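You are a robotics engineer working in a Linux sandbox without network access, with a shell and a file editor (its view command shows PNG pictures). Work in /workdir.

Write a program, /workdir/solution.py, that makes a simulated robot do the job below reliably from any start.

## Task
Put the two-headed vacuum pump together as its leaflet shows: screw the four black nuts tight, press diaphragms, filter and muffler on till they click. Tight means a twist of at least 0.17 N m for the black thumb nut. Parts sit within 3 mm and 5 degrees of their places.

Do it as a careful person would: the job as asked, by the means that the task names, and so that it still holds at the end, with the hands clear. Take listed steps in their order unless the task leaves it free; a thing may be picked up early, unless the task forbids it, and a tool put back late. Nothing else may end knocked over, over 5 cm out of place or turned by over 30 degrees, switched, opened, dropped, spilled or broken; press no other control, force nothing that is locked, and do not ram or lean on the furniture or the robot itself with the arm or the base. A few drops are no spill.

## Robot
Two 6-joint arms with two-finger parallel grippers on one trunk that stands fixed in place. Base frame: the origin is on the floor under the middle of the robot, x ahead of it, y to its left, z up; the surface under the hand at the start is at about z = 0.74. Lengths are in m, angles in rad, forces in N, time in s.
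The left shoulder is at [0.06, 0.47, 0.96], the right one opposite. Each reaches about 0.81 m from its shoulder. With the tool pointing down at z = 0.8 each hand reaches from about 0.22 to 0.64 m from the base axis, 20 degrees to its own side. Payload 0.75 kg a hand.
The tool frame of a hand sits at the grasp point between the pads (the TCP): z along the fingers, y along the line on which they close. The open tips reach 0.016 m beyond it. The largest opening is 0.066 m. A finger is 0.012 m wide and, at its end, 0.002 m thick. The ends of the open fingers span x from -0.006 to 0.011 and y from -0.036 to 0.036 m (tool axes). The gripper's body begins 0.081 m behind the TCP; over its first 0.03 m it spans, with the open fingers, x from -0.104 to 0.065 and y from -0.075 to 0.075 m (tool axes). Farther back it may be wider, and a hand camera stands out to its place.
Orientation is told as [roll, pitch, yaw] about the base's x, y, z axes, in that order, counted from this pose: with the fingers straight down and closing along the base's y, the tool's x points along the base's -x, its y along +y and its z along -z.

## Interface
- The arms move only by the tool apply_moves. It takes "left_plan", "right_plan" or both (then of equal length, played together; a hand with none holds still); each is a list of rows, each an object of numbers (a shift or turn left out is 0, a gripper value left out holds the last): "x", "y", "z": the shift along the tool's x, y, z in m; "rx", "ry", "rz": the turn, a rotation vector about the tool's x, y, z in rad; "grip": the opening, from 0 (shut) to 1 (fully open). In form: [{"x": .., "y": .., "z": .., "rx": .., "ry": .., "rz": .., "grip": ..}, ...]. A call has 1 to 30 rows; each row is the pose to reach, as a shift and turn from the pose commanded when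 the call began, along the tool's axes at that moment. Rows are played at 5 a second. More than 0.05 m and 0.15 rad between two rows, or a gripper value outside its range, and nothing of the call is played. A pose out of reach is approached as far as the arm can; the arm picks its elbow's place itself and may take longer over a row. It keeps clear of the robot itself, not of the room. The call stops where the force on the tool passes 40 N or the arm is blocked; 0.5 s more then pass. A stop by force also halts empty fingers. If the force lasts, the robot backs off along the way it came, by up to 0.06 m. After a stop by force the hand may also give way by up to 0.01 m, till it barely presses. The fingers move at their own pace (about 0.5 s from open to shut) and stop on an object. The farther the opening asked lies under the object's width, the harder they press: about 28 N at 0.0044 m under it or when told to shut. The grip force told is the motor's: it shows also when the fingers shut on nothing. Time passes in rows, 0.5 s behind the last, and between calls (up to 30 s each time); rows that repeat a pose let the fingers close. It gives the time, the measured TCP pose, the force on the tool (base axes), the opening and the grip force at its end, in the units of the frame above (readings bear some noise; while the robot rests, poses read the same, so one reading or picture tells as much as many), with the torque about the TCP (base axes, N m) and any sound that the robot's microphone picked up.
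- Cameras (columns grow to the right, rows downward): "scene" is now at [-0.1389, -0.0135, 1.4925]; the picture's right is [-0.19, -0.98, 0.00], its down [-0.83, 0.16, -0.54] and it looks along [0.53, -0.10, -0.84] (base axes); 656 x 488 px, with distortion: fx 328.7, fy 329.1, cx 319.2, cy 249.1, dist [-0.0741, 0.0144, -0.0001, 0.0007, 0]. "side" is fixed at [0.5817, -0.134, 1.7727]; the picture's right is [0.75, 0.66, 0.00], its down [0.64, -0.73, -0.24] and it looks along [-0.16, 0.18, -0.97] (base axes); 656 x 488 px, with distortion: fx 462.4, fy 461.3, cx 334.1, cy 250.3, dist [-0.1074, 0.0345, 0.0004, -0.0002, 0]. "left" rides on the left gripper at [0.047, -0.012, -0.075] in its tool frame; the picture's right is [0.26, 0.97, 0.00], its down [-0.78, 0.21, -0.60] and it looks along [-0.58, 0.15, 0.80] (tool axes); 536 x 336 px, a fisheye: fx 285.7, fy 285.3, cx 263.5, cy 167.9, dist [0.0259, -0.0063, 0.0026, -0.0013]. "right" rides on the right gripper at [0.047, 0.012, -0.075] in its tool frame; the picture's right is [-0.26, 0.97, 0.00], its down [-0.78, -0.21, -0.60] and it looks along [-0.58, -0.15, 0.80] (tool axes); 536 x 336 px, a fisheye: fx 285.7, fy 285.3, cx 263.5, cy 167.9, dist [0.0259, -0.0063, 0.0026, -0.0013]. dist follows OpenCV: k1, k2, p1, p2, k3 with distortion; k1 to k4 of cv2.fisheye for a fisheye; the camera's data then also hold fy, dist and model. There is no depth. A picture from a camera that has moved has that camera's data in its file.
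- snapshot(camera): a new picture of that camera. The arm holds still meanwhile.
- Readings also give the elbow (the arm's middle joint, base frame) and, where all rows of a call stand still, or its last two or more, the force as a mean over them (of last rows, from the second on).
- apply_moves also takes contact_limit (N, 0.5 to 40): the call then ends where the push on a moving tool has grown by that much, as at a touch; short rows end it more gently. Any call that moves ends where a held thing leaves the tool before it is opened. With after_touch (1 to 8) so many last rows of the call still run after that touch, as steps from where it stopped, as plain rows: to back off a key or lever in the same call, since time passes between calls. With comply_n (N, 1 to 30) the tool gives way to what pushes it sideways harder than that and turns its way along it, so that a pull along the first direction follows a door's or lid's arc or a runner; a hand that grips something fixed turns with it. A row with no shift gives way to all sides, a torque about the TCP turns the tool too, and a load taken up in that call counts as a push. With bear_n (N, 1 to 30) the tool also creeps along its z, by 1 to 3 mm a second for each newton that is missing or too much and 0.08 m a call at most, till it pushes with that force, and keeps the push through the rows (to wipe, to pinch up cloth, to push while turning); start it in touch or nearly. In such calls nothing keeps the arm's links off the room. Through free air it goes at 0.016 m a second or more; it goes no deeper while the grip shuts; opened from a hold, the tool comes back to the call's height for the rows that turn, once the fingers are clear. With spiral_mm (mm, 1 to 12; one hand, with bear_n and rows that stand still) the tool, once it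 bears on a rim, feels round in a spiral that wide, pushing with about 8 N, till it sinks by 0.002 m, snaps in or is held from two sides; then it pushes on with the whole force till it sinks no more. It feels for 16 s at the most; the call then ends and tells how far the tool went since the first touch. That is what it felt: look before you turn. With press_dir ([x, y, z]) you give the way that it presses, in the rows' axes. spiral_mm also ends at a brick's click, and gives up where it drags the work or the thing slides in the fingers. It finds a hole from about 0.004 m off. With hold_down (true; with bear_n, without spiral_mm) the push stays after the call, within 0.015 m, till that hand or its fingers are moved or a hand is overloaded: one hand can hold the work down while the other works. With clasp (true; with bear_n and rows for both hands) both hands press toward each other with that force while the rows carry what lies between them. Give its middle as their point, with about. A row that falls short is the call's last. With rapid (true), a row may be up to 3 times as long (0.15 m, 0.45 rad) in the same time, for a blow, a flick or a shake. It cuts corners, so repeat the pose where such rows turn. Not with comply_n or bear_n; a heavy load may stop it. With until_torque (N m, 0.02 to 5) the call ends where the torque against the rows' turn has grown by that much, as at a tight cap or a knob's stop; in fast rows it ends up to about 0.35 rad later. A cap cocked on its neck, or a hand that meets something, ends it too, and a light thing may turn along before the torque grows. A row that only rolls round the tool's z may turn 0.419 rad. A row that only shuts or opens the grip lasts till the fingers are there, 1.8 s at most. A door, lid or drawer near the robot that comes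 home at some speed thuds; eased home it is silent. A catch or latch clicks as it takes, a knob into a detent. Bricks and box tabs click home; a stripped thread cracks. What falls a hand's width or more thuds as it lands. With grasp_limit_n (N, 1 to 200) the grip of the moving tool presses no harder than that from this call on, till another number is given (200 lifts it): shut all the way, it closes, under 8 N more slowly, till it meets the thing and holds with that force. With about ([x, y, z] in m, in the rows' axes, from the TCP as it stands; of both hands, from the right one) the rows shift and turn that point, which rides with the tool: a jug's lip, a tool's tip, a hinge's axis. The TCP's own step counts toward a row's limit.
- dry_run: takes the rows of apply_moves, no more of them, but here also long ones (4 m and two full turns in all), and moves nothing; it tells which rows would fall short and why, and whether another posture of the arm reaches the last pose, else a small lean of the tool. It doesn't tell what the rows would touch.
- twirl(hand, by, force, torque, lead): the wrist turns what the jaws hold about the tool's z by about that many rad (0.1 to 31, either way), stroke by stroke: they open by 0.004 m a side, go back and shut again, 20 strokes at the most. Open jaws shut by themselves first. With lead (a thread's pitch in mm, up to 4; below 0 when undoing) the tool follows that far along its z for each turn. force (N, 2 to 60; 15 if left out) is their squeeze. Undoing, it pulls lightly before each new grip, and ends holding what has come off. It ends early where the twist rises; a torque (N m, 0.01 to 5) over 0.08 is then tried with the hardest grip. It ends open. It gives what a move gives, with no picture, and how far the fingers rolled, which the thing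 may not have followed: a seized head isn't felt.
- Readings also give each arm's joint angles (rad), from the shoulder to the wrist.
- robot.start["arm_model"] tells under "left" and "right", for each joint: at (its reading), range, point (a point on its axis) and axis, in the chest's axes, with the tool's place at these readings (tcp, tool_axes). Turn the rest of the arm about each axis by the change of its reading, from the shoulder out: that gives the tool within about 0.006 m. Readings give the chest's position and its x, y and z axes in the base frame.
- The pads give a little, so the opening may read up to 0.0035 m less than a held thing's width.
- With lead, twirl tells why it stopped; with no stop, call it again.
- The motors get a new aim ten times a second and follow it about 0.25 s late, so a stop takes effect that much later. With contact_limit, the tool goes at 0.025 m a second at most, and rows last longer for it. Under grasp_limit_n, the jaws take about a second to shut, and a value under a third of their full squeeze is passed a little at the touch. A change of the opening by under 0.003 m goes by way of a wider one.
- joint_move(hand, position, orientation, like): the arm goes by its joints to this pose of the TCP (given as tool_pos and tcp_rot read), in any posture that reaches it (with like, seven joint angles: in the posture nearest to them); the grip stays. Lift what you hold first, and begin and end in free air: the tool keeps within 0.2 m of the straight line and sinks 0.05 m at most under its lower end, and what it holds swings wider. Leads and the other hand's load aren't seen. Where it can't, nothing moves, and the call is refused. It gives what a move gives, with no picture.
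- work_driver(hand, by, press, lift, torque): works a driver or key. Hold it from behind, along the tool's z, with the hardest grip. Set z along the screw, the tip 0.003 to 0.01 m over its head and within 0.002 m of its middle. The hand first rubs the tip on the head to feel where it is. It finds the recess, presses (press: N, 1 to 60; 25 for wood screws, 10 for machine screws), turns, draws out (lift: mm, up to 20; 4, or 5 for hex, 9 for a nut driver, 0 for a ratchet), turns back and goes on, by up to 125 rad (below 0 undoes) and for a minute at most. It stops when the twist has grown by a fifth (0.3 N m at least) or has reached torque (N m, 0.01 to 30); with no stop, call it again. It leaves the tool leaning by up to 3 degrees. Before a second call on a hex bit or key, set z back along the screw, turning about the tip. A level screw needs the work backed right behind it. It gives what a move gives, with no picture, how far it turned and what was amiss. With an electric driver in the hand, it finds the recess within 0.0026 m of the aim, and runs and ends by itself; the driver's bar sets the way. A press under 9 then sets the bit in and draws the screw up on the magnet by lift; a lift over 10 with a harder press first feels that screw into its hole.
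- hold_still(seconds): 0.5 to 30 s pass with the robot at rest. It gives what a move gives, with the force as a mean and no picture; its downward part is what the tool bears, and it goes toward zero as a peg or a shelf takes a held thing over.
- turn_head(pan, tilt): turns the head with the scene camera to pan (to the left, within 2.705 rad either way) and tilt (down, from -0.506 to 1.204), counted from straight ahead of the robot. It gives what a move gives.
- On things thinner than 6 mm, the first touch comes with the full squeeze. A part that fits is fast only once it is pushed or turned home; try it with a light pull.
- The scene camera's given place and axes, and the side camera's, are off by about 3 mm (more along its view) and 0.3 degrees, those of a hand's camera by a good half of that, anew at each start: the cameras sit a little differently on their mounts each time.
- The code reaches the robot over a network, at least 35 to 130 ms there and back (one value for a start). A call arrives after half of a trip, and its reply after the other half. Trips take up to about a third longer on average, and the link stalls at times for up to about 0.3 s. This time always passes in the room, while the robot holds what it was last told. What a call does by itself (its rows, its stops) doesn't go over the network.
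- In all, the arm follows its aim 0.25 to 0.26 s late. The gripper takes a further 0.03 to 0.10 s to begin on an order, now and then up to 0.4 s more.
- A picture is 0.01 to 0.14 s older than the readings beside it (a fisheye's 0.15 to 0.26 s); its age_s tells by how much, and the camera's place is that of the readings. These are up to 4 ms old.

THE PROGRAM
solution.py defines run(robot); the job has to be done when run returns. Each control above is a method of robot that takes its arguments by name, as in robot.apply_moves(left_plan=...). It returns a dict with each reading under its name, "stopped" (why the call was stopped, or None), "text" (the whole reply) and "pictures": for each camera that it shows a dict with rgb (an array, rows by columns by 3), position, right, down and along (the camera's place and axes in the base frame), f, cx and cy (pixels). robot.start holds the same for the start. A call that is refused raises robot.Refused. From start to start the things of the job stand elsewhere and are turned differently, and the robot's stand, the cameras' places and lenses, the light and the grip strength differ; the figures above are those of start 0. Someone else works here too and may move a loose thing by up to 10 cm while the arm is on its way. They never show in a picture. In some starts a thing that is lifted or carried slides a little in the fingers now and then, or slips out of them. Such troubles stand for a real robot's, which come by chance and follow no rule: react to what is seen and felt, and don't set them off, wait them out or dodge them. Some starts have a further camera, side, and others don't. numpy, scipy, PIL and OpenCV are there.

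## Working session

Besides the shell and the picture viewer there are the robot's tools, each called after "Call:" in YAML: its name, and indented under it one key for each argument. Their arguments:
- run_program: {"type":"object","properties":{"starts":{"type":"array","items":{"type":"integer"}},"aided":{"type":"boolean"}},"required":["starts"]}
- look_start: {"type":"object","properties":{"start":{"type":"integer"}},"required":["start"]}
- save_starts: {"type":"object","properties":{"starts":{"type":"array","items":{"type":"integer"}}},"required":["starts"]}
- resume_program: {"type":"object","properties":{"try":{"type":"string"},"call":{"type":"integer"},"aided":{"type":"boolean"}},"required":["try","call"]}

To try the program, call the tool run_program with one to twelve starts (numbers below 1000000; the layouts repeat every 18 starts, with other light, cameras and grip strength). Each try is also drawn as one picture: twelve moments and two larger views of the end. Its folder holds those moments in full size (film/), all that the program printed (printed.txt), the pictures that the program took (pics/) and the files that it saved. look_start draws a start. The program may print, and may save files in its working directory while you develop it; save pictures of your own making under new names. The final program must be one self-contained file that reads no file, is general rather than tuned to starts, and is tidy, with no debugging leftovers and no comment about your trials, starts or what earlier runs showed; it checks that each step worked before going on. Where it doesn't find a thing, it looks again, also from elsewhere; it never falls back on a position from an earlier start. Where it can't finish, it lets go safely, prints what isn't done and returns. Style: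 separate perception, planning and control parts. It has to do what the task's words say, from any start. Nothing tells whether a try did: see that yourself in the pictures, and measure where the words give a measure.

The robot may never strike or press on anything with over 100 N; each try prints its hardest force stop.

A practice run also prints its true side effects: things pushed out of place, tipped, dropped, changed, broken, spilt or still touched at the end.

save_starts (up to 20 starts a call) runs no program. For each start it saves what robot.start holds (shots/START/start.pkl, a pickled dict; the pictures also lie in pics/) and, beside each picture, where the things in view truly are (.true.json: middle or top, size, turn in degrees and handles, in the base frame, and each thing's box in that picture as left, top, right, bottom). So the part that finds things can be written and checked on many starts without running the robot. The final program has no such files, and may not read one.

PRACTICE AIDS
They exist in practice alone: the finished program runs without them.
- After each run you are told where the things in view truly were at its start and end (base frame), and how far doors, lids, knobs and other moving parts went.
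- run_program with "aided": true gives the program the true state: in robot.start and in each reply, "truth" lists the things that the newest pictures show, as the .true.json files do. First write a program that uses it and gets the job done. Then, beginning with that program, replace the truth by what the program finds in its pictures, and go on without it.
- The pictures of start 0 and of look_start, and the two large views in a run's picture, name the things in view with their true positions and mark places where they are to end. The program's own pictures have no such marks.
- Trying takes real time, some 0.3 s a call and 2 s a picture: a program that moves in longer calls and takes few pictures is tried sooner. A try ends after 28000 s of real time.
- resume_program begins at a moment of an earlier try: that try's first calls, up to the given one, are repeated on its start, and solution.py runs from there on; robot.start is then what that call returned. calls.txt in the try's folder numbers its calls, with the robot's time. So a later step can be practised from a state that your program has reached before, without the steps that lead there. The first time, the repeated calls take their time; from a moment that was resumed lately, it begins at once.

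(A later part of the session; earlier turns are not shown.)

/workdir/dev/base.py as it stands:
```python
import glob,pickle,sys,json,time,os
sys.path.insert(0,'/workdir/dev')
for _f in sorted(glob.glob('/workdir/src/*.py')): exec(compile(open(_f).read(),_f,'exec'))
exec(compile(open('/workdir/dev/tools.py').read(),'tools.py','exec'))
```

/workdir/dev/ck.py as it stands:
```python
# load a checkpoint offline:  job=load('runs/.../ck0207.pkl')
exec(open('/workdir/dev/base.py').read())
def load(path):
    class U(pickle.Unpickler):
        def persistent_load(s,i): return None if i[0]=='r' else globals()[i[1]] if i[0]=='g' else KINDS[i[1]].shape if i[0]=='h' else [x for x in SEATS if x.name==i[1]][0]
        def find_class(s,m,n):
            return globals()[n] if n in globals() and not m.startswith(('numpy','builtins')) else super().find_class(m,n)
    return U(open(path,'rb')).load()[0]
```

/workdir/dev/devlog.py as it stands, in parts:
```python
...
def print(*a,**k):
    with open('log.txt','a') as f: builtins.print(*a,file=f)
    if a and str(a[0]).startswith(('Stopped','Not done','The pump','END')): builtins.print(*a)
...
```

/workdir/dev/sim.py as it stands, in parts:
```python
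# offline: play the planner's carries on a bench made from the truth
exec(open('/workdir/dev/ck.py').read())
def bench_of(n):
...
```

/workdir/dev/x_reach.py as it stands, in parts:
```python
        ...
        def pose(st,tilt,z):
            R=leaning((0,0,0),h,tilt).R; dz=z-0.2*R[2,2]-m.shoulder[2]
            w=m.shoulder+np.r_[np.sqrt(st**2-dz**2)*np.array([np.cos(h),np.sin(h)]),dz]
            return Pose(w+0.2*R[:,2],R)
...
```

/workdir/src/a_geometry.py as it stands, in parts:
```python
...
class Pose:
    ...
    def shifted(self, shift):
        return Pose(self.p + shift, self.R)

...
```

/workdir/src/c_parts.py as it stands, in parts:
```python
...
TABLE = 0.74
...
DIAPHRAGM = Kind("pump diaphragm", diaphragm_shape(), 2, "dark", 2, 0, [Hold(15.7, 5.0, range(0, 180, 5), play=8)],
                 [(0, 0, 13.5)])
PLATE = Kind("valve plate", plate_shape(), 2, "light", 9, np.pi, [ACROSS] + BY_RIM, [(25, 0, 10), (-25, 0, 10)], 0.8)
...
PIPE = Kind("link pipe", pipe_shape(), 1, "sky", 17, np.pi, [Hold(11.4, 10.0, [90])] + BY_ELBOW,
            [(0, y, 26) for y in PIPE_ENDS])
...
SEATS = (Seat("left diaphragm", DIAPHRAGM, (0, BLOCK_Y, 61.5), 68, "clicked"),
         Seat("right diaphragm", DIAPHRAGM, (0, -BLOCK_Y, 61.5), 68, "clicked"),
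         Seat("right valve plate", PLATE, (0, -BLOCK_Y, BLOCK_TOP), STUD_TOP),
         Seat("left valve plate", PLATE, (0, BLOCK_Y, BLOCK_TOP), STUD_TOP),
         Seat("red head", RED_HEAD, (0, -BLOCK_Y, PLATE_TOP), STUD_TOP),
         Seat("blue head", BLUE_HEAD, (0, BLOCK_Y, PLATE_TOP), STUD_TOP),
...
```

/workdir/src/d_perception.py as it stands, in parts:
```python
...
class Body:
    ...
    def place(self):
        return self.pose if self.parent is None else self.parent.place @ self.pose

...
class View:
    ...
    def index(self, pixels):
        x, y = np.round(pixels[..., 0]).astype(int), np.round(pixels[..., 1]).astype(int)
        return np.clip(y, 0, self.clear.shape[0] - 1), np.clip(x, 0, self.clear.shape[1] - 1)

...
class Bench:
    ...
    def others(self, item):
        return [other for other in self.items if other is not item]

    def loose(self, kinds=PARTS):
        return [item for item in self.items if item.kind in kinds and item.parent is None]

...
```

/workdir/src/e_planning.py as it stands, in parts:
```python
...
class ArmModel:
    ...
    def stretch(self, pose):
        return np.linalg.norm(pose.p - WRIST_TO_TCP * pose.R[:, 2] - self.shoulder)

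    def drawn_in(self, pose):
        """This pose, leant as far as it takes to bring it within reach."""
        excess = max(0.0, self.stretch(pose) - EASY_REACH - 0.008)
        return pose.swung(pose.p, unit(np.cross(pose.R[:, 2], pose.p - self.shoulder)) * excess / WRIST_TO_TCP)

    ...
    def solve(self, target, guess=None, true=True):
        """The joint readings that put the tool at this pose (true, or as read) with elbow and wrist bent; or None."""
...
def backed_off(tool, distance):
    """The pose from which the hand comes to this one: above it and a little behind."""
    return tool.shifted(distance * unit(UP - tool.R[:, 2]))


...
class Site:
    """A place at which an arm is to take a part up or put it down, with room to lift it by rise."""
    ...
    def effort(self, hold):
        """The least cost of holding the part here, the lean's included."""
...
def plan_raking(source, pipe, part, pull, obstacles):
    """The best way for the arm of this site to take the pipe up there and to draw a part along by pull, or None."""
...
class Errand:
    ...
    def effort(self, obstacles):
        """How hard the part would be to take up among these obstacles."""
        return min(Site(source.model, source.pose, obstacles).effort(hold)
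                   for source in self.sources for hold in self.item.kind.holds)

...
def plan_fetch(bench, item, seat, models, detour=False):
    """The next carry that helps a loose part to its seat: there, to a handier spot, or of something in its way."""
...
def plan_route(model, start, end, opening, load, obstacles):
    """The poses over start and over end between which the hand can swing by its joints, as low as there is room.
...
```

```bash
cd /workdir && grep -n -E "CHECKPOINT.*screw|again|Stopped" runs/039_start111/log.txt | cut -c1-160; awk '/screw near left nut/{c++} c>=1' runs/039_start111/log.txt | grep -v PLACE | cut -c1-210 | head -90
```

```text
164:== CHECKPOINT 300 t448.8 cpu64 wall774 screw far left nut
239:== CHECKPOINT 411 t670.2 cpu72 wall1250 screw near left nut
296:== CHECKPOINT 505 t862.2 cpu81 wall1585 screw far right nut
342:far right nut: the hand was stopped in turning a nut; trying again.
344:== CHECKPOINT 570 t1016.6 cpu86 wall1860 screw far right nut
365:far right nut: the hand was stopped in turning a nut; trying again.
367:== CHECKPOINT 594 t1076.5 cpu89 wall1949 screw far right nut
414:far right nut: the far right nut is not tight; trying again.
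416:== CHECKPOINT 670 t1251.0 cpu95 wall2188 screw far right nut
428:far right nut: the hand was stopped in turning a nut; trying again.
430:Stopped: the far right nut could not be made fast.
== CHECKPOINT 411 t670.2 cpu72 wall1250 screw near left nut
 look v0414 t677.4 l B0.80 jump [ 0.1 -0.3  0.3  0.  -0.  -0. ] plat52:0.6 nut60:0.9 | grip  at [-39.9  70.2  93.    0.1   0.1  35.8] TRUE [-40.  70.  94.] yaw -1 tilt 0 h15
 look v0416 t679.0 l B0.78 jump [-0.  -0.2  0.3  0.1  0.1  0.1] plat61:0.5 nut71:0.9 | grip  at [-39.9  70.2  93.2   0.1   0.1  35.8] TRUE [-40.  70.  94.] yaw -1 tilt 0 h15
 look v0420 t682.3 l B0.75 jump [-0.1  0.2 -1.   0.2  0.1  0. ] plat65:0.5 head211:0.7 nut78:0.8 | grip  at [-39.9  70.2  93.3   0.1   0.1  35.8] TRUE [-40.  70.  94.] yaw -1 tilt 0 h15
  TURNER l width 120 tilt20
  stroke c422 g22 w22.8 sq4.4 twist 0.12 miss [ 0.8  0.7 -1.3] over -2043.0 z93.3
 look v0423 t686.4 l B0.74 jump [-0.2 -0.4 -0.1 -0.1 -0.1  0. ] plat123:0.5 pipe103:0.7 nut54:0.7 nut43:0.7 | grip  at [-39.9  70.2  93.    0.1   0.1  35.8] TRUE [-40.  70.  94.] yaw -118 tilt 0 h15
  stroke c424 g22 w23.1 sq8.6 twist 0.12 miss [ 0.6  0.8 -0.5] over -1928.0 z93.0
  stroke c425 g22 w23.3 sq8.8 twist 0.12 miss [0.7 1.4 0.4] over -1811.0 z93.0
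  stroke c426 g22 w23.4 sq9.1 twist 0.11 miss [0.7 0.8 0.3] over -1693.0 z93.0
  stroke c427 g22 w23.4 sq9.5 twist 0.13 miss [0.7 1.1 0.7] over -1578.0 z93.0
  stroke c428 g22 w23.4 sq8.9 twist 0.08 miss [0.6 0.7 0.6] over -1460.0 z93.0
 look v0429 t711.1 l B0.75 jump [ 0.   0.1 -0.1 -0.  -0.1  0.2] plat123:0.5 pipe100:0.7 nut42:0.6 | grip  at [-39.9  70.2  91.5   0.1   0.1  35.8] TRUE [-40.  70.  92.] yaw 19 tilt 0 h15
  stroke c430 g22 w23.3 sq8.5 twist 0.12 miss [0.6 0.5 0.4] over -1344.0 z91.5
  stroke c431 g22 w23.0 sq6.2 twist 0.12 miss [0.5 0.1 0.5] over -1232.0 z91.5
  stroke c432 g22 w23.2 sq4.1 twist 0.14 miss [1.2 1.4 0. ] over -1114.0 z91.5
  stroke c433 g22 w23.1 sq6.0 twist 0.12 miss [ 1.   0.9 -0.4] over -994.0 z91.5
  stroke c434 g22 w23.1 sq6.2 twist 0.12 miss [0.8 0.2 0.2] over -874.0 z91.5
 look v0435 t735.4 l B0.76 jump [ 0.  -0.1 -0.1  0.1 -0.1  0. ] plat122:0.5 pipe98:0.7 nut44:0.6 | grip  at [-39.9  70.2  89.8   0.1   0.1  35.8] TRUE [-40.  70.  90.] yaw 153 tilt 0 h15
  stroke c436 g22 w23.1 sq6.8 twist 0.12 miss [ 0.5 -0.1  0.2] over -754.0 z89.8
  stroke c437 g22 w23.1 sq6.5 twist 0.12 miss [0.8 1.2 0.9] over -635.0 z89.8
  stroke c438 g22 w23.1 sq7.6 twist 0.11 miss [ 0.6  1.3 -0.2] over -517.0 z89.8
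  stroke c439 g22 w23.1 sq8.8 twist 0.10 miss [0.7 0.3 0.2] over -399.0 z89.8
  stroke c440 g22 w23.3 sq9.0 twist 0.13 miss [ 0.7  1.2 -0.4] over -285.0 z89.8
 look v0441 t759.8 l B0.76 jump [-0.1  0.1  0.  -0.  -0.  -0.1] plat124:0.5 pipe100:0.7 nut47:0.6 | grip  at [-39.9  70.2  88.2   0.1   0.1  35.8] TRUE [-40.  70.  89.] yaw -76 tilt 0 h15
  stroke c442 g22 w23.2 sq8.5 twist 0.14 miss [ 0.9  1.1 -0.5] over -173.0 z88.2
  stroke c443 g22 w23.0 sq5.8 twist 0.12 miss [0.6 0.4 0.4] over -61.0 z88.2
  stroke c444 g22 w23.6 sq8.3 twist 0.15 miss [ 1.2  1.8 -0.1] over 12.0 z88.2
  stroke c445 g22 w23.2 sq9.5 twist 0.21 miss [ 0.7 -0.3  1.7] over 18.0 z88.2
  stroke c446 g22 w23.3 sq8.1 twist 0.11 miss [ 1.   1.7 -0.2] over 20.0 z88.2
 look v0447 t784.4 l B0.75 jump [ 0.  -0.  -0.   0.  -0.1  0. ] plat126:0.5 pipe100:0.7 nut45:0.7 | grip  at [-39.9  70.2  87.4   0.1   0.1  35.8] TRUE [-40.  70.  88.] yaw -21 tilt 0 h15
  stroke c448 g22 w23.2 sq8.3 twist 0.24 miss [0.9 1.2 0.4] over 22.0 z87.4
  wring g34 sq0.0 [0.05 0.02 0.   0.02 0.02 0.04] over 22.0 -> 22.0 z87.4
 look v0455 t798.1 l B0.72 jump [ 0.2  0.3  0.2 -0.   0.1  0.1] plat45:0.7 plat155:0.5 head234:0.6 nut65:0.8 | grip  at [-39.9  70.2  87.1   0.1   0.1  35.8] TRUE [-40.  70.  88.] yaw -23 tilt 0 h15
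  wring g0 sq32.2 [0.3  0.25 0.39 0.49 0.34 0.35] over 22.0 -> 36.0 z87.1
 look v0462 t807.5 l B0.72 jump [-0.1 -0.1  0.1  0.1  0.   0. ] plat163:0.6 head251:0.6 nut39:0.8 | grip  at [-39.9  70.2  87.    0.1   0.1  35.8] TRUE [-40.  70.  88.] yaw -37 tilt 0 h15
  wring g0 sq31.6 [0.54 0.44 0.24 0.2  0.51 0.43] over 36.0 -> 41.0 z87.0
 look v0469 t816.8 l B0.73 jump [ 0.2 -0.  -0.1 -0.   0.   0.1] plat161:0.5 head244:0.6 nut36:0.9 | grip  at [-39.9  70.2  87.    0.1   0.1  35.8] TRUE [-40.  70.  88.] yaw -42 tilt 0 h15
  wring g0 sq31.8 [0.44 0.47 0.33 0.21 0.47 0.5 ] over 41.0 -> 43.0 z87.0
 look v0478 t829.5 l B0.79 jump [-0.   0.2  0.1 -0.  -0.  -0.2] plat37:0.7 plat127:0.5 nut59:1.0 | grip  at [-39.9  70.2  86.7   0.1   0.1  35.8] TRUE [-40.  70.  88.] yaw -44 tilt 0 h15
== CHECKPOINT 478 t829.5 cpu79 wall1544 far right nut: black thumb nut from [ 447. -101.] R cost 3 tilt 20 hold 0 to [583. -99. 828.]
 look v0483 t839.3 r B0.77 jump [-1.  -0.2  0.   0.1  0.1 -0. ] plat39:0.6
 look v0485 t840.9 r B0.77 jump [-0.1  0.1 -0.2 -0.1  0.  -0. ] plat44:0.7 nut58:0.7
 look v0488 t843.5 r B0.76 jump [-0.1 -0.1  0.1 -0.  -0.  -0. ] plat44:0.6
 look v0493 t847.9 r B0.85 jump [ 0.1  0.2  0.  -0.  -0.   0. ] plat37:0.6 nut32:0.9 | grip [ 6.3 -0.1 21. ] at [-97.1 -72.8  17.3  -0.3  -0.2 176.2] TRUE [-96. -73.  17.] yaw 19 tilt 0 h15
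 look v0496 t852.1 r B0.60 jump [ 0.3 -0.3  0.5 -0.1 -0.3 -0.1] driv320:0.4 plat34:0.1 nut43:0.9 | grip [ 6.3 -0.3 22.1] at [  42.   -71.5  119.1   -0.5   -0.7 -168.5] TRUE [ 42. -71. 119.] yaw 35 tilt 0 h15
 look v0498 t854.0 r B0.74 jump [-0.2 -0.2  0.3  0.  -0.1 -0. ] plat42:0.1 nut43:0.9 | grip [ 6.3 -0.3 22.3] at [  40.6  -70.2  107.8    0.2   -0.2 -168. ] TRUE [ 40. -70. 108.] yaw 35 tilt 1 h15
    settle c499 True [ 40.4 -70.1 103.3] F [7. 5. 6.]
    press c501 3 [ 40.3 -70.8  93.5] F [-12. -10.   4.]
    press c502 1.5 [ 40.3 -70.9  93.5] F [-12.  -9.   2.]
 look v0505 t862.2 r B0.79 jump [ 0.  -0.1  0.3 -0.1 -0.1  0. ] plat45:0.3 nut33:0.5 nut60:0.9 | grip  at [  40.3  -70.6   93.1   -0.2    0.1 -168.1] TRUE [ 40. -70.  94.] yaw 35 tilt 0 h15
== CHECKPOINT 505 t862.2 cpu81 wall1585 screw far right nut
 look v0508 t868.3 r B0.80 jump [0.4 0.  0.  0.2 0.  0.2] nut61:0.8 | grip  at [  40.3  -70.6   93.    -0.2    0.1 -168.1] TRUE [ 40. -70.  94.] yaw 35 tilt 0 h15
 look v0510 t869.9 r B0.75 jump [ 0.1  0.1 -0.5  0.1 -0.   0.1] nut67:0.7 | grip  at [  40.3  -70.6   93.1   -0.2    0.1 -168.1] TRUE [ 40. -70.  94.] yaw 35 tilt 0 h15
 look v0515 t874.1 r B0.63 jump [-0.   0.2 -0.3  0.1 -0.   0. ] driv64:0.6 head277:0.6 nut80:0.7 | grip  at [  40.3  -70.6   93.2   -0.2    0.1 -168.1] TRUE [ 40. -70.  94.] yaw 35 tilt 0 h15
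  TURNER r width 100 tilt28
  stroke c517 g22 w23.2 sq4.5 twist 0.13 miss [-1.5 -0.1 -2.2] over -2071.0 z93.2
 look v0518 t878.6 r B0.82 jump [-0.3  0.1 -0.   0.2  0.1  0.4] nut41:0.7 | grip  at [  40.3  -70.6   93.7   -0.2    0.1 -168.1] TRUE [ 41. -70.  94.] yaw -54 tilt 0 h15
  stroke c519 g22 w23.2 sq6.5 twist 0.18 miss [-0.3 -0.6 -1.5] over -1978.0 z93.7
  stroke c520 g22 w23.1 sq3.9 twist 0.18 miss [ 0.8 -0.6 -0.9] over -1889.0 z93.7
  stroke c521 g22 w22.8 sq6.1 twist 0.16 miss [ 0.4 -0.5 -1.1] over -1798.0 z93.7
  stroke c522 g22 w23.1 sq4.3 twist 0.16 miss [-0.4 -0.4 -1. ] over -1712.0 z93.7
  stroke c523 g22 w23.2 sq6.8 twist 0.14 miss [ 0.4 -0.9 -1.5] over -1618.0 z93.7
 look v0524 t900.0 r B0.79 jump [ 0.1 -0.1  0.2  0.1 -0.  -0. ] nut42:0.5 | grip  at [  40.3  -70.6   92.7   -0.2    0.1 -168.1] TRUE [ 41. -70.  93.] yaw -147 tilt 0 h15
  stroke c525 g22 w23.5 sq4.3 twist 0.16 miss [ 0.3 -0.4 -0.6] over -1531.0 z92.7
  stroke c526 g22 w22.9 sq6.3 twist 0.20 miss [ 0.4 -0.5 -1.4] over -1438.0 z92.7
  stroke c527 g22 w23.2 sq3.6 twist 0.18 miss [-0.3 -0.4 -1.2] over -1349.0 z92.7
  stroke c528 g22 w22.9 sq6.4 twist 0.19 miss [-0.1 -0.4 -2.4] over -1258.0 z92.7
  stroke c529 g22 w23.3 sq4.0 twist 0.18 miss [ 0.1 -0.4 -1.5] over -1170.0 z92.7
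 look v0530 t920.9 r B0.75 jump [ 0.   0.2 -0.2 -0.  -0.   0. ] nut41:0.4 | grip  at [  40.3  -70.6   92.7   -0.2    0.1 -168.1] TRUE [ 41. -70.  91.] yaw 125 tilt 0 h15
  stroke c531 g22 w23.0 sq6.2 twist 0.16 miss [-0.1 -0.7 -1.1] over -1078.0 z92.7
  stroke c532 g22 w23.1 sq3.1 twist 0.19 miss [-0.2 -0.6 -1. ] over -989.0 z92.7
  stroke c533 g22 w23.0 sq5.8 twist 0.18 miss [ 0.2 -0.7 -1. ] over -898.0 z92.7
  stroke c534 g22 w23.3 sq4.3 twist 0.14 miss [-0.7 -0.4 -0.9] over -812.0 z92.7
  stroke c535 g22 w23.0 sq6.8 twist 0.16 miss [ 0.2 -0.5 -1.2] over -718.0 z92.7
 look v0536 t942.4 r B0.74 jump [ 0.1  0.2 -0.2  0.  -0.   0. ] nut40:0.1 | grip  at [  40.3  -70.6   92.7   -0.2    0.1 -168.1] TRUE [ 41. -69.  90.] yaw 33 tilt 0 h15
  stroke c537 g22 w22.9 sq4.0 twist 0.17 miss [ 0.9 -1.1 -0.9] over -629.0 z92.7
  stroke c538 g22 w23.4 sq5.6 twist 0.17 miss [ 0.9 -1.  -0.8] over -538.0 z92.7
  stroke c539 g22 w23.3 sq3.8 twist 0.13 miss [ 0.  -1.  -1.1] over -452.0 z92.7
  stroke c540 g22 w23.0 sq6.5 twist 0.16 miss [ 0.3 -1.  -2. ] over -359.0 z92.7
  stroke c541 g22 w23.1 sq4.6 twist 0.18 miss [ 0.3 -0.9 -0.4] over -271.0 z92.7
 look v0542 t963.3 r B0.72 jump [-0.  -0.   0.1 -0.   0.   0.1] nut37:0.1 | grip  at [  40.3  -70.6   92.7   -0.2    0.1 -168.1] TRUE [ 41. -69.  89.] yaw -54 tilt 0 h15
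  stroke c543 g22 w22.8 sq5.2 twist 0.17 miss [ 0.1 -0.8 -1.4] over -180.0 z92.7
  stroke c544 g22 w22.7 sq6.6 twist 0.17 miss [ 0.1 -0.8 -1.5] over -89.0 z92.7
  stroke c545 g22 w23.3 sq4.3 twist 0.18 miss [-0.  -0.7 -1.1] over -2.0 z92.7
  stroke c546 g22 w23.4 sq8.2 twist 0.23 miss [-2.3 -0.2 -2.7] over 44.0 z92.7
  stroke c547 g22 w23.4 sq8.1 twist 0.25 miss [ 0.4 -0.6 -1. ] over 54.0 z92.7
 look v0548 t984.5 r B0.72 jump [ 0.2  0.1 -0.1 -0.  -0.1 -0.1] nut40:0.1 | grip  at [  40.3  -70.6   92.7   -0.2    0.1 -168.1] TRUE [ 40. -70.  88.] yaw -19 tilt 0 h15
  stroke c549 g22 w23.4 sq8.0 twist 0.26 miss [-0.7 -0.6 -1. ] over 56.0 z92.7
  wring g34 sq0.0 [ 0.06  0.01 -0.01  0.05  0.09  0.14] over 56.0 -> 56.0 z92.7
```

```bash
cd /workdir && grep -n -E "CHECKPOINT.*nut|again|Stopped|  ! " runs/039_start102/log.txt | cut -c1-170; python3 dev/t14.py 'runs/039*/log.txt' nut | tail -60
```

```text
20:   ! call 42 t=60.4 None ['heard: snap']
36:   ! call 68 t=100.6 None ['heard: snap']
137:== CHECKPOINT 249 t355.6 cpu46 wall631 far left nut: black thumb nut from [446.  66.] L cost 5 tilt 28 hold 0 to [588.  43. 828.]
151:== CHECKPOINT 275 t384.1 cpu47 wall685 screw far left nut
217:== CHECKPOINT 364 t583.6 cpu53 wall1146 near left nut: black thumb nut from [348. -18.] L cost 2 tilt 12 hold 0 to [508.  43. 828.]
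231:== CHECKPOINT 390 t612.2 cpu55 wall1193 screw near left nut
271:== CHECKPOINT 453 t768.2 cpu62 wall1499 far right nut: black thumb nut from [ 403. -128.] R cost 4 tilt 20 hold 0 to [587. -98. 828.]
285:== CHECKPOINT 480 t802.3 cpu64 wall1540 screw far right nut
336:== CHECKPOINT 554 t977.4 cpu70 wall1853 near right nut: black thumb nut from [311. -66.] R cost 1 tilt 8 hold 0 to [507. -98. 828.]
349:   ! call 577 t=1004.4 None ['heard: thud']
351:== CHECKPOINT 579 t1006.0 cpu72 wall1893 screw near right nut
385:   ! call 629 t=1146.4 stopped in row 3 (right hand): the held thing left the tool; the commanded pose is now the measured one ['stopped in row 3 (right hand): the he
386:near right nut: the hand was stopped in turning a nut; trying again.
388:== CHECKPOINT 632 t1149.4 cpu78 wall2019 screw near right nut
437:near right nut: the near right nut is not tight; trying again.
439:== CHECKPOINT 733 t1355.0 cpu85 wall2222 screw near right nut
487:near right nut: the near right nut is not tight; trying again.
489:== CHECKPOINT 831 t1559.1 cpu93 wall2465 screw near right nut
537:near right nut: the near right nut is not tight; trying again.
539:Stopped: the near right nut could not be made fast.
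diaphragm 23 mean [-0.4  0.1  0.7] sd [0.5 1.3 0.3] max [1.5 3.4 1.3] felt 10
plate 20 mean [-0.2 -0.2  0.6] sd [0.6 0.6 0.5] max [1.2 1.2 1.7] felt 3
head 23 mean [-0.1  0.3  0.7] sd [0.7 0.6 0.6] max [1.5 1.7 2. ] felt 8
nut 43 mean [0.6 0.2 0. ] sd [0.7 0.6 0.9] max [2.6 2.  3.4] felt 11
   039_start100 v0286 [ 8.5  0.3 20.7] [ 0.3 -0.5  0.2] 32 p94.0 p94.0
   039_start100 v0391 [ 6.7  0.2 20.8] [ 0.4 -0.2  0.7] 16 p95.1 p93.7
   039_start100 v0483 [ 7.2 -0.5 21.5] [1.3 1.1 0. ] 20 p93.6 p93.2
   039_start100 v0600 [ 4.4 -0.2 20.2] [0.8 2.  0.7] 8 p94.6 p94.2
   039_start101 v0351 [ 7.5  0.2 21. ] [ 0.5 -0.8  0.1] 28 p97.7 f99.5 f103.9 p104.7
   039_start101 v0361 [ 7.6  0.3 21. ] [ 1.5 -1.3  1. ] 28 p98.4 f99.2 f100.1 p100.2
   039_start101 v0373 [ 7.6  0.3 21. ] [ 1.1 -0.1  0. ] 28 p99.2 f100.6 f101.6 p101.5
   039_start101 v0385 [ 7.7  0.3 20.9] [ 1.  -0.8 -0.3] 28 p93.8 p93.8
   039_start101 v0494 [ 5.6  0.3 19.1] [0.4 0.8 0.2] 16 p93.8 p93.6
   039_start101 v0583 [ 6.7 -0.2 21.2] [0.3 0.7 0.5] 20 p93.5 p93.4
   039_start101 v0683 [ 5.8  0.  18.5] [0.6 0.5 0.8] 8 p94.0 p94.0
   039_start102 v0267 [ 7.7  0.  21.3] [ 0.6 -0.2  0.7] 28 p94.1 p94.1
   039_start102 v0381 [ 6.   0.2 21.5] [ 0.7  0.  -0.7] 12 p96.8 p100.9
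   039_start102 v0471 [ 6.7 -0.3 21.1] [ 1.4  0.6 -0.6] 20 p95.7 p94.5
   039_start102 v0572 [ 5.  -0.5 21.1] [ 2.6  1.2 -2.4] 8 p97.2 p97.3
   039_start104 v0358 [ 8.5 -0.  20.7] [-0.6  0.6  0.9] 32 p99.1 f97.0 p97.1
   039_start105 v0258 [ 7.6  0.2 21.4] [ 0.8 -0.3 -0.7] 28 p94.4 p93.1
   039_start105 v0371 [ 4.6  0.1 19.5] [0.  0.7 1. ] 12 p94.0 p93.8
   039_start105 v0463 [ 6.3 -0.3 21.9] [ 0.6 -0.2  1. ] 20 p93.7 p93.6
   039_start105 v0579 [ 5.8 -0.3 21.5] [0.6 0.5 0.3] 8 p93.7 p93.6
   039_start106 v0270 [ 8.3  0.1 21.3] [-0.6  0.6  0.4] 32 p94.2 p94.2
   039_start106 v0377 [ 5.5  0.1 21.2] [ 0.9 -0.2  0.3] 16 p94.1 p94.0
   039_start106 v0472 [ 7.7 -0.2 21.1] [-0.1 -0.1  0.4] 20 p95.7 p96.7
   039_start106 v0570 [ 4.2 -0.4 20.8] [ 0.4 -0.1 -0.8] 8 p93.7 p92.9
   039_start108 v0349 [ 7.5  0.2 21.3] [ 1.6 -0.1 -0.6] 28 p93.3 p93.2
   039_start108 v0448 [ 4.8  0.1 19.7] [-0.6  1.  -0.5] 12 p93.8 p93.8
   039_start108 v0538 [ 5.9 -0.4 21.3] [1.3 1.5 3.4] 20 p101.4 f102.4 f101.4 p102.6
   039_start108 v0550 [ 5.8 -0.4 21.5] [ 0.  -0.4 -0.6] 20 p94.3 p93.4
   039_start108 v0647 [ 4.3 -0.4 20.7] [ 0.2  0.1 -0.1] 8 p98.1 f93.0 p93.0
   039_start109 v0328 [ 7.6  0.2 21.6] [ 0.8 -0.9 -0.9] 24 p93.0 p93.0
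   039_start109 v0443 [ 5.  -0.  19.4] [-0.6  0.  -0.1] 12 p94.0 p93.9
   039_start109 v0530 [ 5.9 -0.2 20.7] [ 1.8  0.  -0.4] 20 p98.7 f95.3 p95.0
   039_start109 v0633 [ 4.7 -0.2 20.3] [ 1.4  0.6 -1.3] 8 p99.2 f100.3 f103.1 p103.4
   039_start109 v0645 [ 4.6 -0.2 20.6] [ 1.5  0.5 -1.6] 8 p94.6 p94.2
   039_start110 v0259 [ 7.6  0.1 20.2] [0.1 0.1 0.7] 32 p94.6 p94.5
   039_start110 v0410 [ 5.3  0.3 21. ] [ 0.9  0.3 -0.3] 16 p93.5 p93.4
   039_start110 v0509 [ 6.7 -0.1 20.4] [1.  0.4 0. ] 20 p97.4 p102.1
   039_start110 v0610 [ 5.3 -0.2 21.7] [-0.3  0.2  0. ] 8 p93.1 p93.0
   039_start111 v0268 [ 7.6  0.1 21.3] [0.3 0.6 0.1] 28 p104.0 f102.9 f100.9 p101.8
   039_start111 v0280 [ 7.7  0.1 21.6] [ 0.5 -0.2 -0.2] 28 p99.4 f100.4 f101.4 p100.9
   039_start111 v0292 [ 7.6  0.1 21.7] [0.1 0.4 0. ] 28 p94.8 p93.9
   039_start111 v0401 [ 6.9  0.2 21.9] [ 0.9  0.3 -0.8] 16 p97.5 f95.8 p96.0
   039_start111 v0498 [ 6.3 -0.3 22.3] [ 0.6 -0.2 -0.2] 20 p93.5 p93.5
pipe 8 mean [-0.1 -0.9  1.7] sd [0.4 0.9 0.8] max [1.1 2.  3. ] felt 6
filter 7 mean [-0.4 -0.   0.9] sd [0.4 0.2 0.5] max [1.1 0.4 1.6] felt 5
muffler 8 mean [-0.3 -0.8  1.5] sd [0.5 0.8 0.9] max [1.  2.1 3.2] felt 3
```

```bash
cd /workdir && for k in diaphragm plate head pipe filter muffler; do python3 dev/t14.py 'runs/03[6-9]*/log.txt' $k | grep -E "^   " | awk -v k=$k '{s=""; for(i=1;i<=NF;i++) if($i ~ /^[pf][0-9]/) s=s" "$i; printf "%s |", s} END{print " <-" k "\n"}' | fold -w 220; done
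```

```text
 p61.8 p61.8 | p68.1 f61.8 p62.0 | p69.4 f61.5 p61.5 | p68.8 f62.0 p61.2 | p63.9 p61.5 | p67.8 f62.0 p62.0 | p62.3 p62.1 | p63.7 p61.2 | p63.6 p61.5 | p63.1 p61.0 | p62.5 p61.1 | p67.4 f61.0 p61.1 | p69.1 f61.7 p61.5 | p
61.5 p61.6 | p67.7 f61.5 p61.5 | p62.3 p61.4 | p63.0 p61.0 | p62.9 p60.8 | p61.8 p61.9 | p68.6 f61.2 p61.3 | p64.0 p61.2 | p68.0 f61.7 p61.7 | p68.6 f61.8 p61.9 | p64.8 p61.4 | p63.0 p61.0 | p68.4 f61.1 p60.9 | p63.7 p61
.7 | p69.9 f69.2 f61.7 p61.7 | p68.2 f61.7 p61.7 | p69.8 f62.4 p62.2 | p63.1 p61.3 | p64.3 p61.6 | p65.1 p60.9 | p66.9 f61.0 p61.1 | p61.1 p61.3 | p64.0 p61.0 | p64.1 p61.4 | p68.6 f63.0 p61.5 | p67.5 f61.5 p61.5 | <-dia
phragm

 p93.1 p66.4 | p90.4 p66.3 | p94.0 p66.5 | p90.4 p66.2 | p91.9 p66.4 | p94.0 p66.2 | p100.3 f91.1 p66.1 | p89.6 p66.6 | p89.6 p66.0 | p95.4 p66.4 | p90.3 p66.5 | p90.9 p65.9 | p99.8 f88.6 p66.5 | p90.6 p66.3 | p89.1 p66.
3 | p101.7 f105.4 f102.5 p103.9 | p89.1 p66.4 | p91.7 p65.9 | p87.7 p67.4 | p94.0 p66.0 | p91.8 p66.1 | p92.3 p66.3 | p90.9 p66.7 | p91.7 p65.9 | p100.3 f90.0 p65.9 | p90.6 p65.9 | p90.2 p66.3 | p90.2 p65.9 | p88.9 p66.4
 | p94.9 p66.0 | p99.9 f86.8 p65.9 | p91.9 p65.7 | p98.1 f95.4 p66.0 | p92.1 p65.5 | p91.0 p66.1 | p92.5 p66.6 | p90.8 p66.2 | <-plate

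 p90.2 p76.2 | p91.0 p76.3 | p87.8 p76.1 | p91.9 p77.0 | p90.8 p76.1 | p92.8 p76.7 | p92.8 p76.7 | p91.3 p76.1 | p97.6 f97.3 p76.8 | p95.1 p75.6 | p90.9 p76.4 | p99.5 f100.9 f102.9 p102.9 | p92.6 p75.9 | p98.1 f96.3 p76.
4 | p97.6 f96.9 p76.1 | p99.2 f87.7 p75.9 | p98.0 f92.9 p76.2 | p99.7 f101.1 f100.2 p99.7 | p100.3 f96.3 p76.6 | p92.7 p76.1 | p92.0 p76.4 | p98.7 f99.5 f100.4 p100.6 | p97.8 f99.6 f99.8 p100.3 | p94.8 p75.8 | p92.1 p76.
2 | p92.7 p76.1 | p90.5 p76.1 | p91.5 p76.2 | p91.4 p76.1 | p92.5 p76.0 | p91.6 p75.8 | p91.4 p75.8 | p100.4 f87.5 p76.3 | p92.5 p75.5 | p97.8 f85.3 p75.4 | p90.7 p76.3 | p93.7 p76.5 | p97.1 p76.4 | p98.1 f95.2 p75.6 | <
-head

 p90.3 p88.5 | p95.1 f88.0 p87.9 | p94.9 f88.3 p88.3 | p92.7 p88.2 | p88.5 p88.7 | p89.2 p88.7 | p88.4 p88.4 | p89.8 p89.5 | p90.5 p88.6 | p94.9 f89.1 p88.2 | p95.7 f87.9 p88.0 | p97.1 f89.0 p89.3 | p95.5 f92.7 p89.6 | p
96.8 f97.1 f96.5 p99.0 | p96.6 f88.7 p88.6 | <-pipe

 p95.7 p91.9 | p92.9 p91.7 | p93.6 p92.0 | p91.9 p92.1 | p92.6 p91.1 | p100.2 f91.3 p91.4 | p100.2 f100.1 f99.5 p99.7 | p99.7 f91.3 p91.4 | p101.7 f91.8 p92.1 | p100.3 f92.0 p92.1 | p101.2 f91.1 p91.2 | p99.6 f91.2 p91.4
 | p96.3 p91.8 | p98.7 f91.0 p91.0 | p95.6 p91.3 | <-filter

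 p102.7 f101.7 f93.9 p90.2 | p99.6 f91.2 p91.3 | p102.3 f93.9 p92.5 | p99.9 f92.0 p91.8 | p100.2 f91.5 p91.4 | p101.9 f102.9 f104.6 p107.6 | p92.7 p93.4 | p96.4 p92.2 | p94.6 p92.2 | p94.2 p94.2 | p102.4 f103.9 f103.2 p1
03.3 | p101.7 f92.2 p92.2 | p100.2 f92.6 p92.4 | p94.2 p91.6 | p94.2 p91.5 | p93.4 p91.0 | <-muffler
```

```bash
cd /workdir && sed -n 336,362p runs/039_start102/log.txt | cut -c1-230; grep -h -c thud runs/03[5-9]*/log.txt | tr '\n' ' '; grep -H thud runs/03[0-9]*/log.txt | cut -c1-150; sed -n 30,70p runs/039_start107/log.txt | cut -c1-220
```

```text
== CHECKPOINT 554 t977.4 cpu70 wall1853 near right nut: black thumb nut from [311. -66.] R cost 1 tilt 8 hold 0 to [507. -98. 828.]
 look v0557 t982.9 r B0.78 jump [-0.5  0.3  0.4  0.   0.   0.1] 
    PLACE nut 60 1.00 1.00 0.98 1.00
 look v0559 t984.5 r B0.71 jump [-0.1  0.1  0.3 -0.1  0.1  0. ] driv36:0.7 pipe28:0.6
    PLACE nut 74 0.92 1.00 0.99 0.67
 look v0562 t986.8 r B0.72 jump [-0.1  0.  -0.1 -0.   0.1  0. ] driv29:0.7 pipe30:0.6
    PLACE nut 83 0.86 0.96 1.00 0.40
 look v0567 t991.2 r B0.74 jump [ 0. -0.  0.  0. -0. -0.] nut49:0.8 | grip [ 4.9 -0.3 21.3] at [-235.6  -40.    13.4    0.2    0.1  177.7] TRUE [-235.  -41.   15.] yaw 26 tilt 1 h15
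 look v0570 t995.7 r B0.81 jump [ 0.3 -0.1  0.1 -0.1  0.1 -0.1] nut45:0.7 | grip [ 4.9 -0.4 21.2] at [-40.1 -72.  118.7  -0.2   0.4 155.9] TRUE [-43. -73. 121.] yaw 5 tilt 1 h16
 look v0572 t997.5 r B0.82 jump [ 0.1  0.1  0.3 -0.   0.  -0. ] nut49:0.8 | grip [ 5.  -0.5 21.1] at [-39.4 -70.8 104.6  -0.2   0.2 156. ] TRUE [-42. -72. 107.] yaw 5 tilt 1 h15
    settle c573 True [-40.2 -70.5 102.6] F [1. 1. 5.]
    press c575 3 [-39.7 -70.2  97.2] F [ 0.  1. 10.]
    press c576 1.5 [-39.9 -70.4  97.3] F [-18. -13.   2.]
   ! call 577 t=1004.4 None ['heard: thud']
 look v0579 t1006.0 r B0.78 jump [-0.4 -0.4 -1.4 -0.1  0.1  0. ] nut68:0.0 | grip  at [-40.  -70.2  94.    0.    0.  156.1] TRUE [ 39. -70.  88.] yaw -97 tilt 0 h15
== CHECKPOINT 579 t1006.0 cpu72 wall1893 screw near right nut
 look v0582 t1013.9 r B0.80 jump [ 0.6 -0.   1.  -0.1 -0.3 -0. ] driv102:0.7 nut60:0.0 | grip  at [-40.  -70.2  94.    0.    0.  156.1] TRUE [ 39. -70.  88.] yaw -97 tilt 0 h15
    PLACE nut 60 0.02 0.80 0.43 0.89
 look v0584 t1015.8 r B0.79 jump [ 0.1  0.1  0.5  0.  -0.   0. ] nut78:0.0 | grip  at [-40.  -70.2  94.    0.    0.  156.1] TRUE [ 39. -70.  88.] yaw -97 tilt 0 h15
    PLACE nut 78 0.03 0.84 0.44 0.58
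 look v0588 t1019.4 r B0.78 jump [-0.  -0.  -0.5 -0.1 -0.1 -0. ] nut79:0.0 | grip  at [-40.  -70.2  94.    0.    0.  156.1] TRUE [ 39. -70.  88.] yaw -97 tilt 0 h15
    PLACE nut 79 0.01 0.82 0.50 0.43
  TURNER r width 144 tilt8
  stroke c590 g22 w21.8 sq0.1 twist 0.05 miss [1.1 0.6 3.1] over -2160.0 z94.0
 look v0591 t1024.5 r B0.71 jump [ 0.   0.1  0.8  0.  -0.   0.3] plat105:0.7 plat28:0.3 nut46:0.0 | grip  at [-40.  -70.2  94.    0.    0.  156.1] TRUE [ 39. -70.  88.] yaw -97 tilt 0 h15
  stroke c592 g22 w21.8 sq0.0 twist 0.03 miss [0.9 0.4 2.4] over -2160.0 z94.0
  stroke c593 g22 w21.8 sq0.1 twist 0.07 miss [ 1.1 -0.   2.3] over -2160.0 z94.0
0 0 0 0 0 0 0 0 0 0 1 0 0 0 0 0 0 0 0 0 runs/039_start102/log.txt:   ! call 577 t=1004.4 None ['heard: thud']
 look v0058 t101.2 r B0.82 jump [ 0.   0.1  0.1  0.   0.  -0.1] 
    PLACE diaphragm 119 0.91 0.79 1.00 0.21
 look v0061 t104.0 r B0.78 jump [-0.  -0.1 -0.  -0.   0.   0. ] diap81:0.9 | grip [ 8.5  0.1 21.7] at [ 117.5 -157.4   13.3    0.6    0.4  174.4] TRUE [ 119. -156.   14.] yaw 15 tilt 0 h15
 look v0065 t109.8 r B0.80 jump [-0.5  0.2 -0.2  0.1 -0.   0. ] diap81:1.0 diap77:0.5 | grip [ 8.4  0.1 21.9] at [  1.5 -68.5  89.9  -0.5  -1.1 155.1] TRUE [  2. -68.  89.] yaw -5 tilt 1 h15
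 look v0067 t111.9 r B0.81 jump [-0.   0.1 -0.1 -0.  -0.1  0. ] diap77:0.8 diap47:0.3 | grip [ 8.3  0.  22.1] at [ -0.2 -70.7  69.8  -0.1   0.3 155. ] TRUE [  1. -70.  69.] yaw -5 tilt 0 h15
    settle c67 True [ -0.2 -70.7  69.8] F [-7. -7.  3.]
    press c69 3 [ -1.5 -70.4  63.1] F [-1. -1.  6.]
   ! call 70 t=115.8 None ['heard: snap']
    press c71 1.5 [ -0.8 -70.1  61.3] F [-12. -13.   5.]
 look v0074 t119.7 r B0.81 jump [ 0.4  0.1  0.2  0.  -0.   0. ] diap114:0.8 diap74:0.4 | grip  at [ -2.1 -70.   64.   -1.7  -0.1 155. ] TRUE [  0. -70.  61.] yaw -5 tilt 0 h15
== CHECKPOINT 74 t119.7 cpu23 wall188 secure right diaphragm
== CHECKPOINT 74 t119.7 cpu30 wall203 right valve plate: valve plate from [ 545. -188.] R cost 13 tilt 12 hold 0 to [544. -97. 806.]
 look v0079 t140.2 r B0.82 jump [-1.  -0.5 -0.4 -0.1 -0.1 -0.1] 
    PLACE plate 227 1.00 0.79 0.99 0.72
 look v0081 t142.1 r B0.72 jump [-0.1 -0.2 -0.1 -0.  -0.1 -0.1] 
    PLACE plate 299 0.96 0.80 0.99 0.64
 look v0085 t145.7 r B0.70 jump [ 0.  -0.  -0.4 -0.  -0.1 -0.1] driv126:0.7
    PLACE plate 320 0.92 0.82 1.00 0.67
   ! call 89 t=151.9 stopped in row 4 (right hand): the held thing left the tool; the commanded pose is now the measured one ['stopped in row 4 (right hand): the held thing left the tool; the commanded pose is now the me
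right valve plate: the valve plate slipped out of the fingers; trying again.
 look v0092 t154.8 r B0.87 jump [ 0.2  0.4 -0.   0.2  0.   0.1] 
Stopped: a pose is out of reach.
 look v0095 t157.6 r B0.84 jump [ 0.1  0.   0.4  0.1 -0.1  0. ] diap43:0.5
While letting go: a pose is out of reach.
Not done: right valve plate, left valve plate, red head, blue head, far left nut, near left nut, far right nut, near right nut, link pipe, inlet filter, exhaust muffler.
END calls 95 t 157.6 cpu 32.643477701
```

```bash
cd /workdir && export OMP_NUM_THREADS=1 OPENBLAS_NUM_THREADS=1; cat > /tmp/d3.py <<'E'
exec(open('/workdir/dev/ck.py').read())
job=load('/workdir/runs/039_start101/ck0174.pkl'); b=job.bench
it=[i for i in b.loose([PLATE])][0]; seat=SEATS[3]
plan=plan_fetch(b,it,seat,job.models); arm=job.arms[job.models.index(plan.model)]; m=arm.model
print(arm.side,plan.cost,arm.tool.pose.p, m.limits.round(2))
t=backed_off(it.place@plan.grip,0.04); print(t.p,m.solve(t),m.solve(it.place@plan.grip))
_p=m.passage
def passage(a,c,p):
    r=_p(a,c,p); print(a.p.round(3),c.p.round(3),m.solve(a) is not None,m.solve(c),r is not None); return r
m.passage=passage
plan_route(m,arm.tool.pose,t,.066,None,b.items)
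E
python3 /tmp/d3.py
```

```text
left 7.838116652166251 [0.3  0.34 1.  ] [[-3.05  3.05]
 [-1.82  1.22]
 [ 0.03  3.11]
 [-3.05  3.05]
 [-1.83  2.2 ]
 [-3.05  3.05]]
[0.29 0.   0.8 ] [ 0.98  1.08  0.74  0.34  1.62 -2.22] [ 0.99  1.11  0.81  0.34  1.53 -2.25]
[0.3  0.34 1.  ] [0.3  0.   0.81] True [ 0.97  1.07  0.71  0.34  1.66 -2.21] True
```

```bash
cd /workdir && export OMP_NUM_THREADS=1 OPENBLAS_NUM_THREADS=1; cat > /tmp/d3.py <<'E'
exec(open('/workdir/dev/ck.py').read())
job=load('/workdir/runs/039_start101/ck0174.pkl'); b=job.bench
arm=job.arms[1]; m=arm.model; p=arm.tool.pose
print(p.p,p.R[:,2],arm.q,m.stretch(p),m.stretch(arm.reading))
for d in (0.04,.08,TABLE+.17-p.p[2]):
    t=backed_off(p,d); print(d,t.p,m.stretch(t),m.solve(t,arm.q),m.solve(t),m.solve(m.drawn_in(t),arm.q))
E
python3 /tmp/d3.py
```

```text
[0.29 0.02 0.8 ] [-0.39 -0.   -0.92] [ 1.02  1.05  0.78  0.3   1.52 -2.14] 0.5810954989061207 0.580632844348763
0.04 [0.3  0.02 0.84] 0.5882108286823128 [ 1.01  1.03  0.69  0.3   1.63 -2.11] [ 1.01  1.03  0.69  0.3   1.63 -2.11] [ 1.    0.99  0.75  0.3   1.58 -2.12]
0.08 [0.31 0.02 0.88] 0.5979230545056053 [ 0.99  1.04  0.53  0.31  1.77 -2.08] [ 0.99  1.04  0.53  0.31  1.77 -2.08] [ 0.99  0.92  0.75  0.31  1.61 -2.11]
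0.11154003771154641 [0.31 0.02 0.91] 0.607331775523225 None None [ 0.98  0.87  0.74  0.31  1.62 -2.1 ]
```

```bash
cd /workdir && export OMP_NUM_THREADS=1 OPENBLAS_NUM_THREADS=1; cat > /tmp/d2.py <<'E'
exec(open('/workdir/dev/ck.py').read())
job=load('/workdir/runs/039_start103/ck0074.pkl'); b=job.bench
it=b.loose([DIAPHRAGM])[0]; pipe=b.loose([PIPE])[0]
for m in job.models:
  src=Site(m,pipe.place,b.others(pipe))
  for pull in [(0,.04),(0,.06),(0,.08),(0,.1),(-.015,.06),(-.03,.06),(-.03,.04),(-.045,.02),(-.045,0),(-.045,.06),(-.045,.1)]:
    p=np.array([pull[0],pull[1]*np.sign(m.shoulder[1]),0]); t=time.time()
    r=plan_raking(src,pipe,it,p,b.others(pipe)); 
    pos=it.place.shifted(p)
    print('LR'[m is job.models[1]],(p*1e3).round(),r and round(r.cost),round(time.time()-t,2),'effort after',[round(Site(mm,pos,b.others(it)).effort(DIAPHRAGM.holds[0]),1) for mm in job.models])
E
python3 /tmp/d2.py; sed -n '/CHECKPOINT 74/,$p' runs/039_start103/log.txt | cut -c1-200 | head -30
```

```text
L [ 0. 40.  0.] None 0.96 effort after [inf, inf]
L [ 0. 60.  0.] None 0.25 effort after [inf, inf]
L [ 0. 80.  0.] None 0.25 effort after [np.float64(15.8), inf]
L [  0. 100.   0.] None 0.26 effort after [np.float64(8.2), inf]
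L [-15.  60.   0.] None 0.29 effort after [inf, inf]
L [-30.  60.   0.] None 0.21 effort after [inf, inf]
L [-30.  40.   0.] None 0.21 effort after [inf, inf]
L [-45.  20.   0.] None 0.18 effort after [inf, inf]
L [-45.   0.   0.] None 0.26 effort after [inf, inf]
L [-45.  60.   0.] None 0.22 effort after [inf, inf]
L [-45. 100.   0.] None 0.21 effort after [np.float64(6.9), inf]
R [  0. -40.   0.] None 1.05 effort after [inf, inf]
R [  0. -60.   0.] None 0.31 effort after [inf, inf]
R [  0. -80.   0.] None 0.31 effort after [inf, np.float64(14.3)]
R [   0. -100.    0.] None 0.29 effort after [inf, np.float64(7.6)]
R [-15. -60.   0.] None 0.3 effort after [inf, inf]
R [-30. -60.   0.] None 0.29 effort after [inf, inf]
R [-30. -40.   0.] None 0.22 effort after [inf, inf]
R [-45. -20.   0.] None 0.15 effort after [inf, inf]
R [-45.  -0.   0.] None 0.16 effort after [inf, inf]
R [-45. -60.   0.] None 0.22 effort after [inf, inf]
R [ -45. -100.    0.] None 0.28 effort after [inf, np.float64(9.8)]
== CHECKPOINT 74 t128.8 cpu46 wall221 right diaphragm: pump drive from [532. -21.] L cost 2 tilt 8 hold 0 to [527. -18. 740.]
 look v0079 t150.8 l B0.74 jump [-0.1 -0.7  0.3  0.1  0.  -0. ] diap109:0.4
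    PLACE drive 577 0.81 0.57 0.92 0.97
 look v0081 t152.6 l B0.71 jump [-0.2 -0.1  0.2  0.1  0.2 -0. ] diap106:0.4
    PLACE drive 610 0.77 0.53 0.91 0.96
 look v0085 t156.0 l B0.67 jump [-0.2 -0.2  0.1  0.   0.1 -0.1] diap99:0.3
    PLACE drive 605 0.73 0.52 0.90 0.98
   ! call 88 t=159.8 stopped in row 3 (left hand): the force on the tool passed its limit at 40 N (the readings are from after the stop); the commanded pose is now the measured one ['stopped in row 3 
    press c89 0.0 [0. 0. 0.] F [-24.  26.   0.]
 look v0092 t163.5 l B0.78 jump [ 0.2  0.1 -0.3 -0.  -0.2  0. ] diap110:0.4
Stopped: no pump diaphragm is to be had for the right diaphragm.
 look v0095 t179.0 l B0.84 jump [ 0.2  0.2  0.1 -0.   0.   0. ] diap90:0.4
  ANCHOR c96 l adriftTrue miss [-4.9 -1.  -3.9] st0.351
Not done: right diaphragm, right valve plate, left valve plate, red head, blue head, far left nut, near left nut, far right nut, near right nut, link pipe, inlet filter, exhaust muffler.
END calls 97 t 183.6 cpu 60.041945988
```

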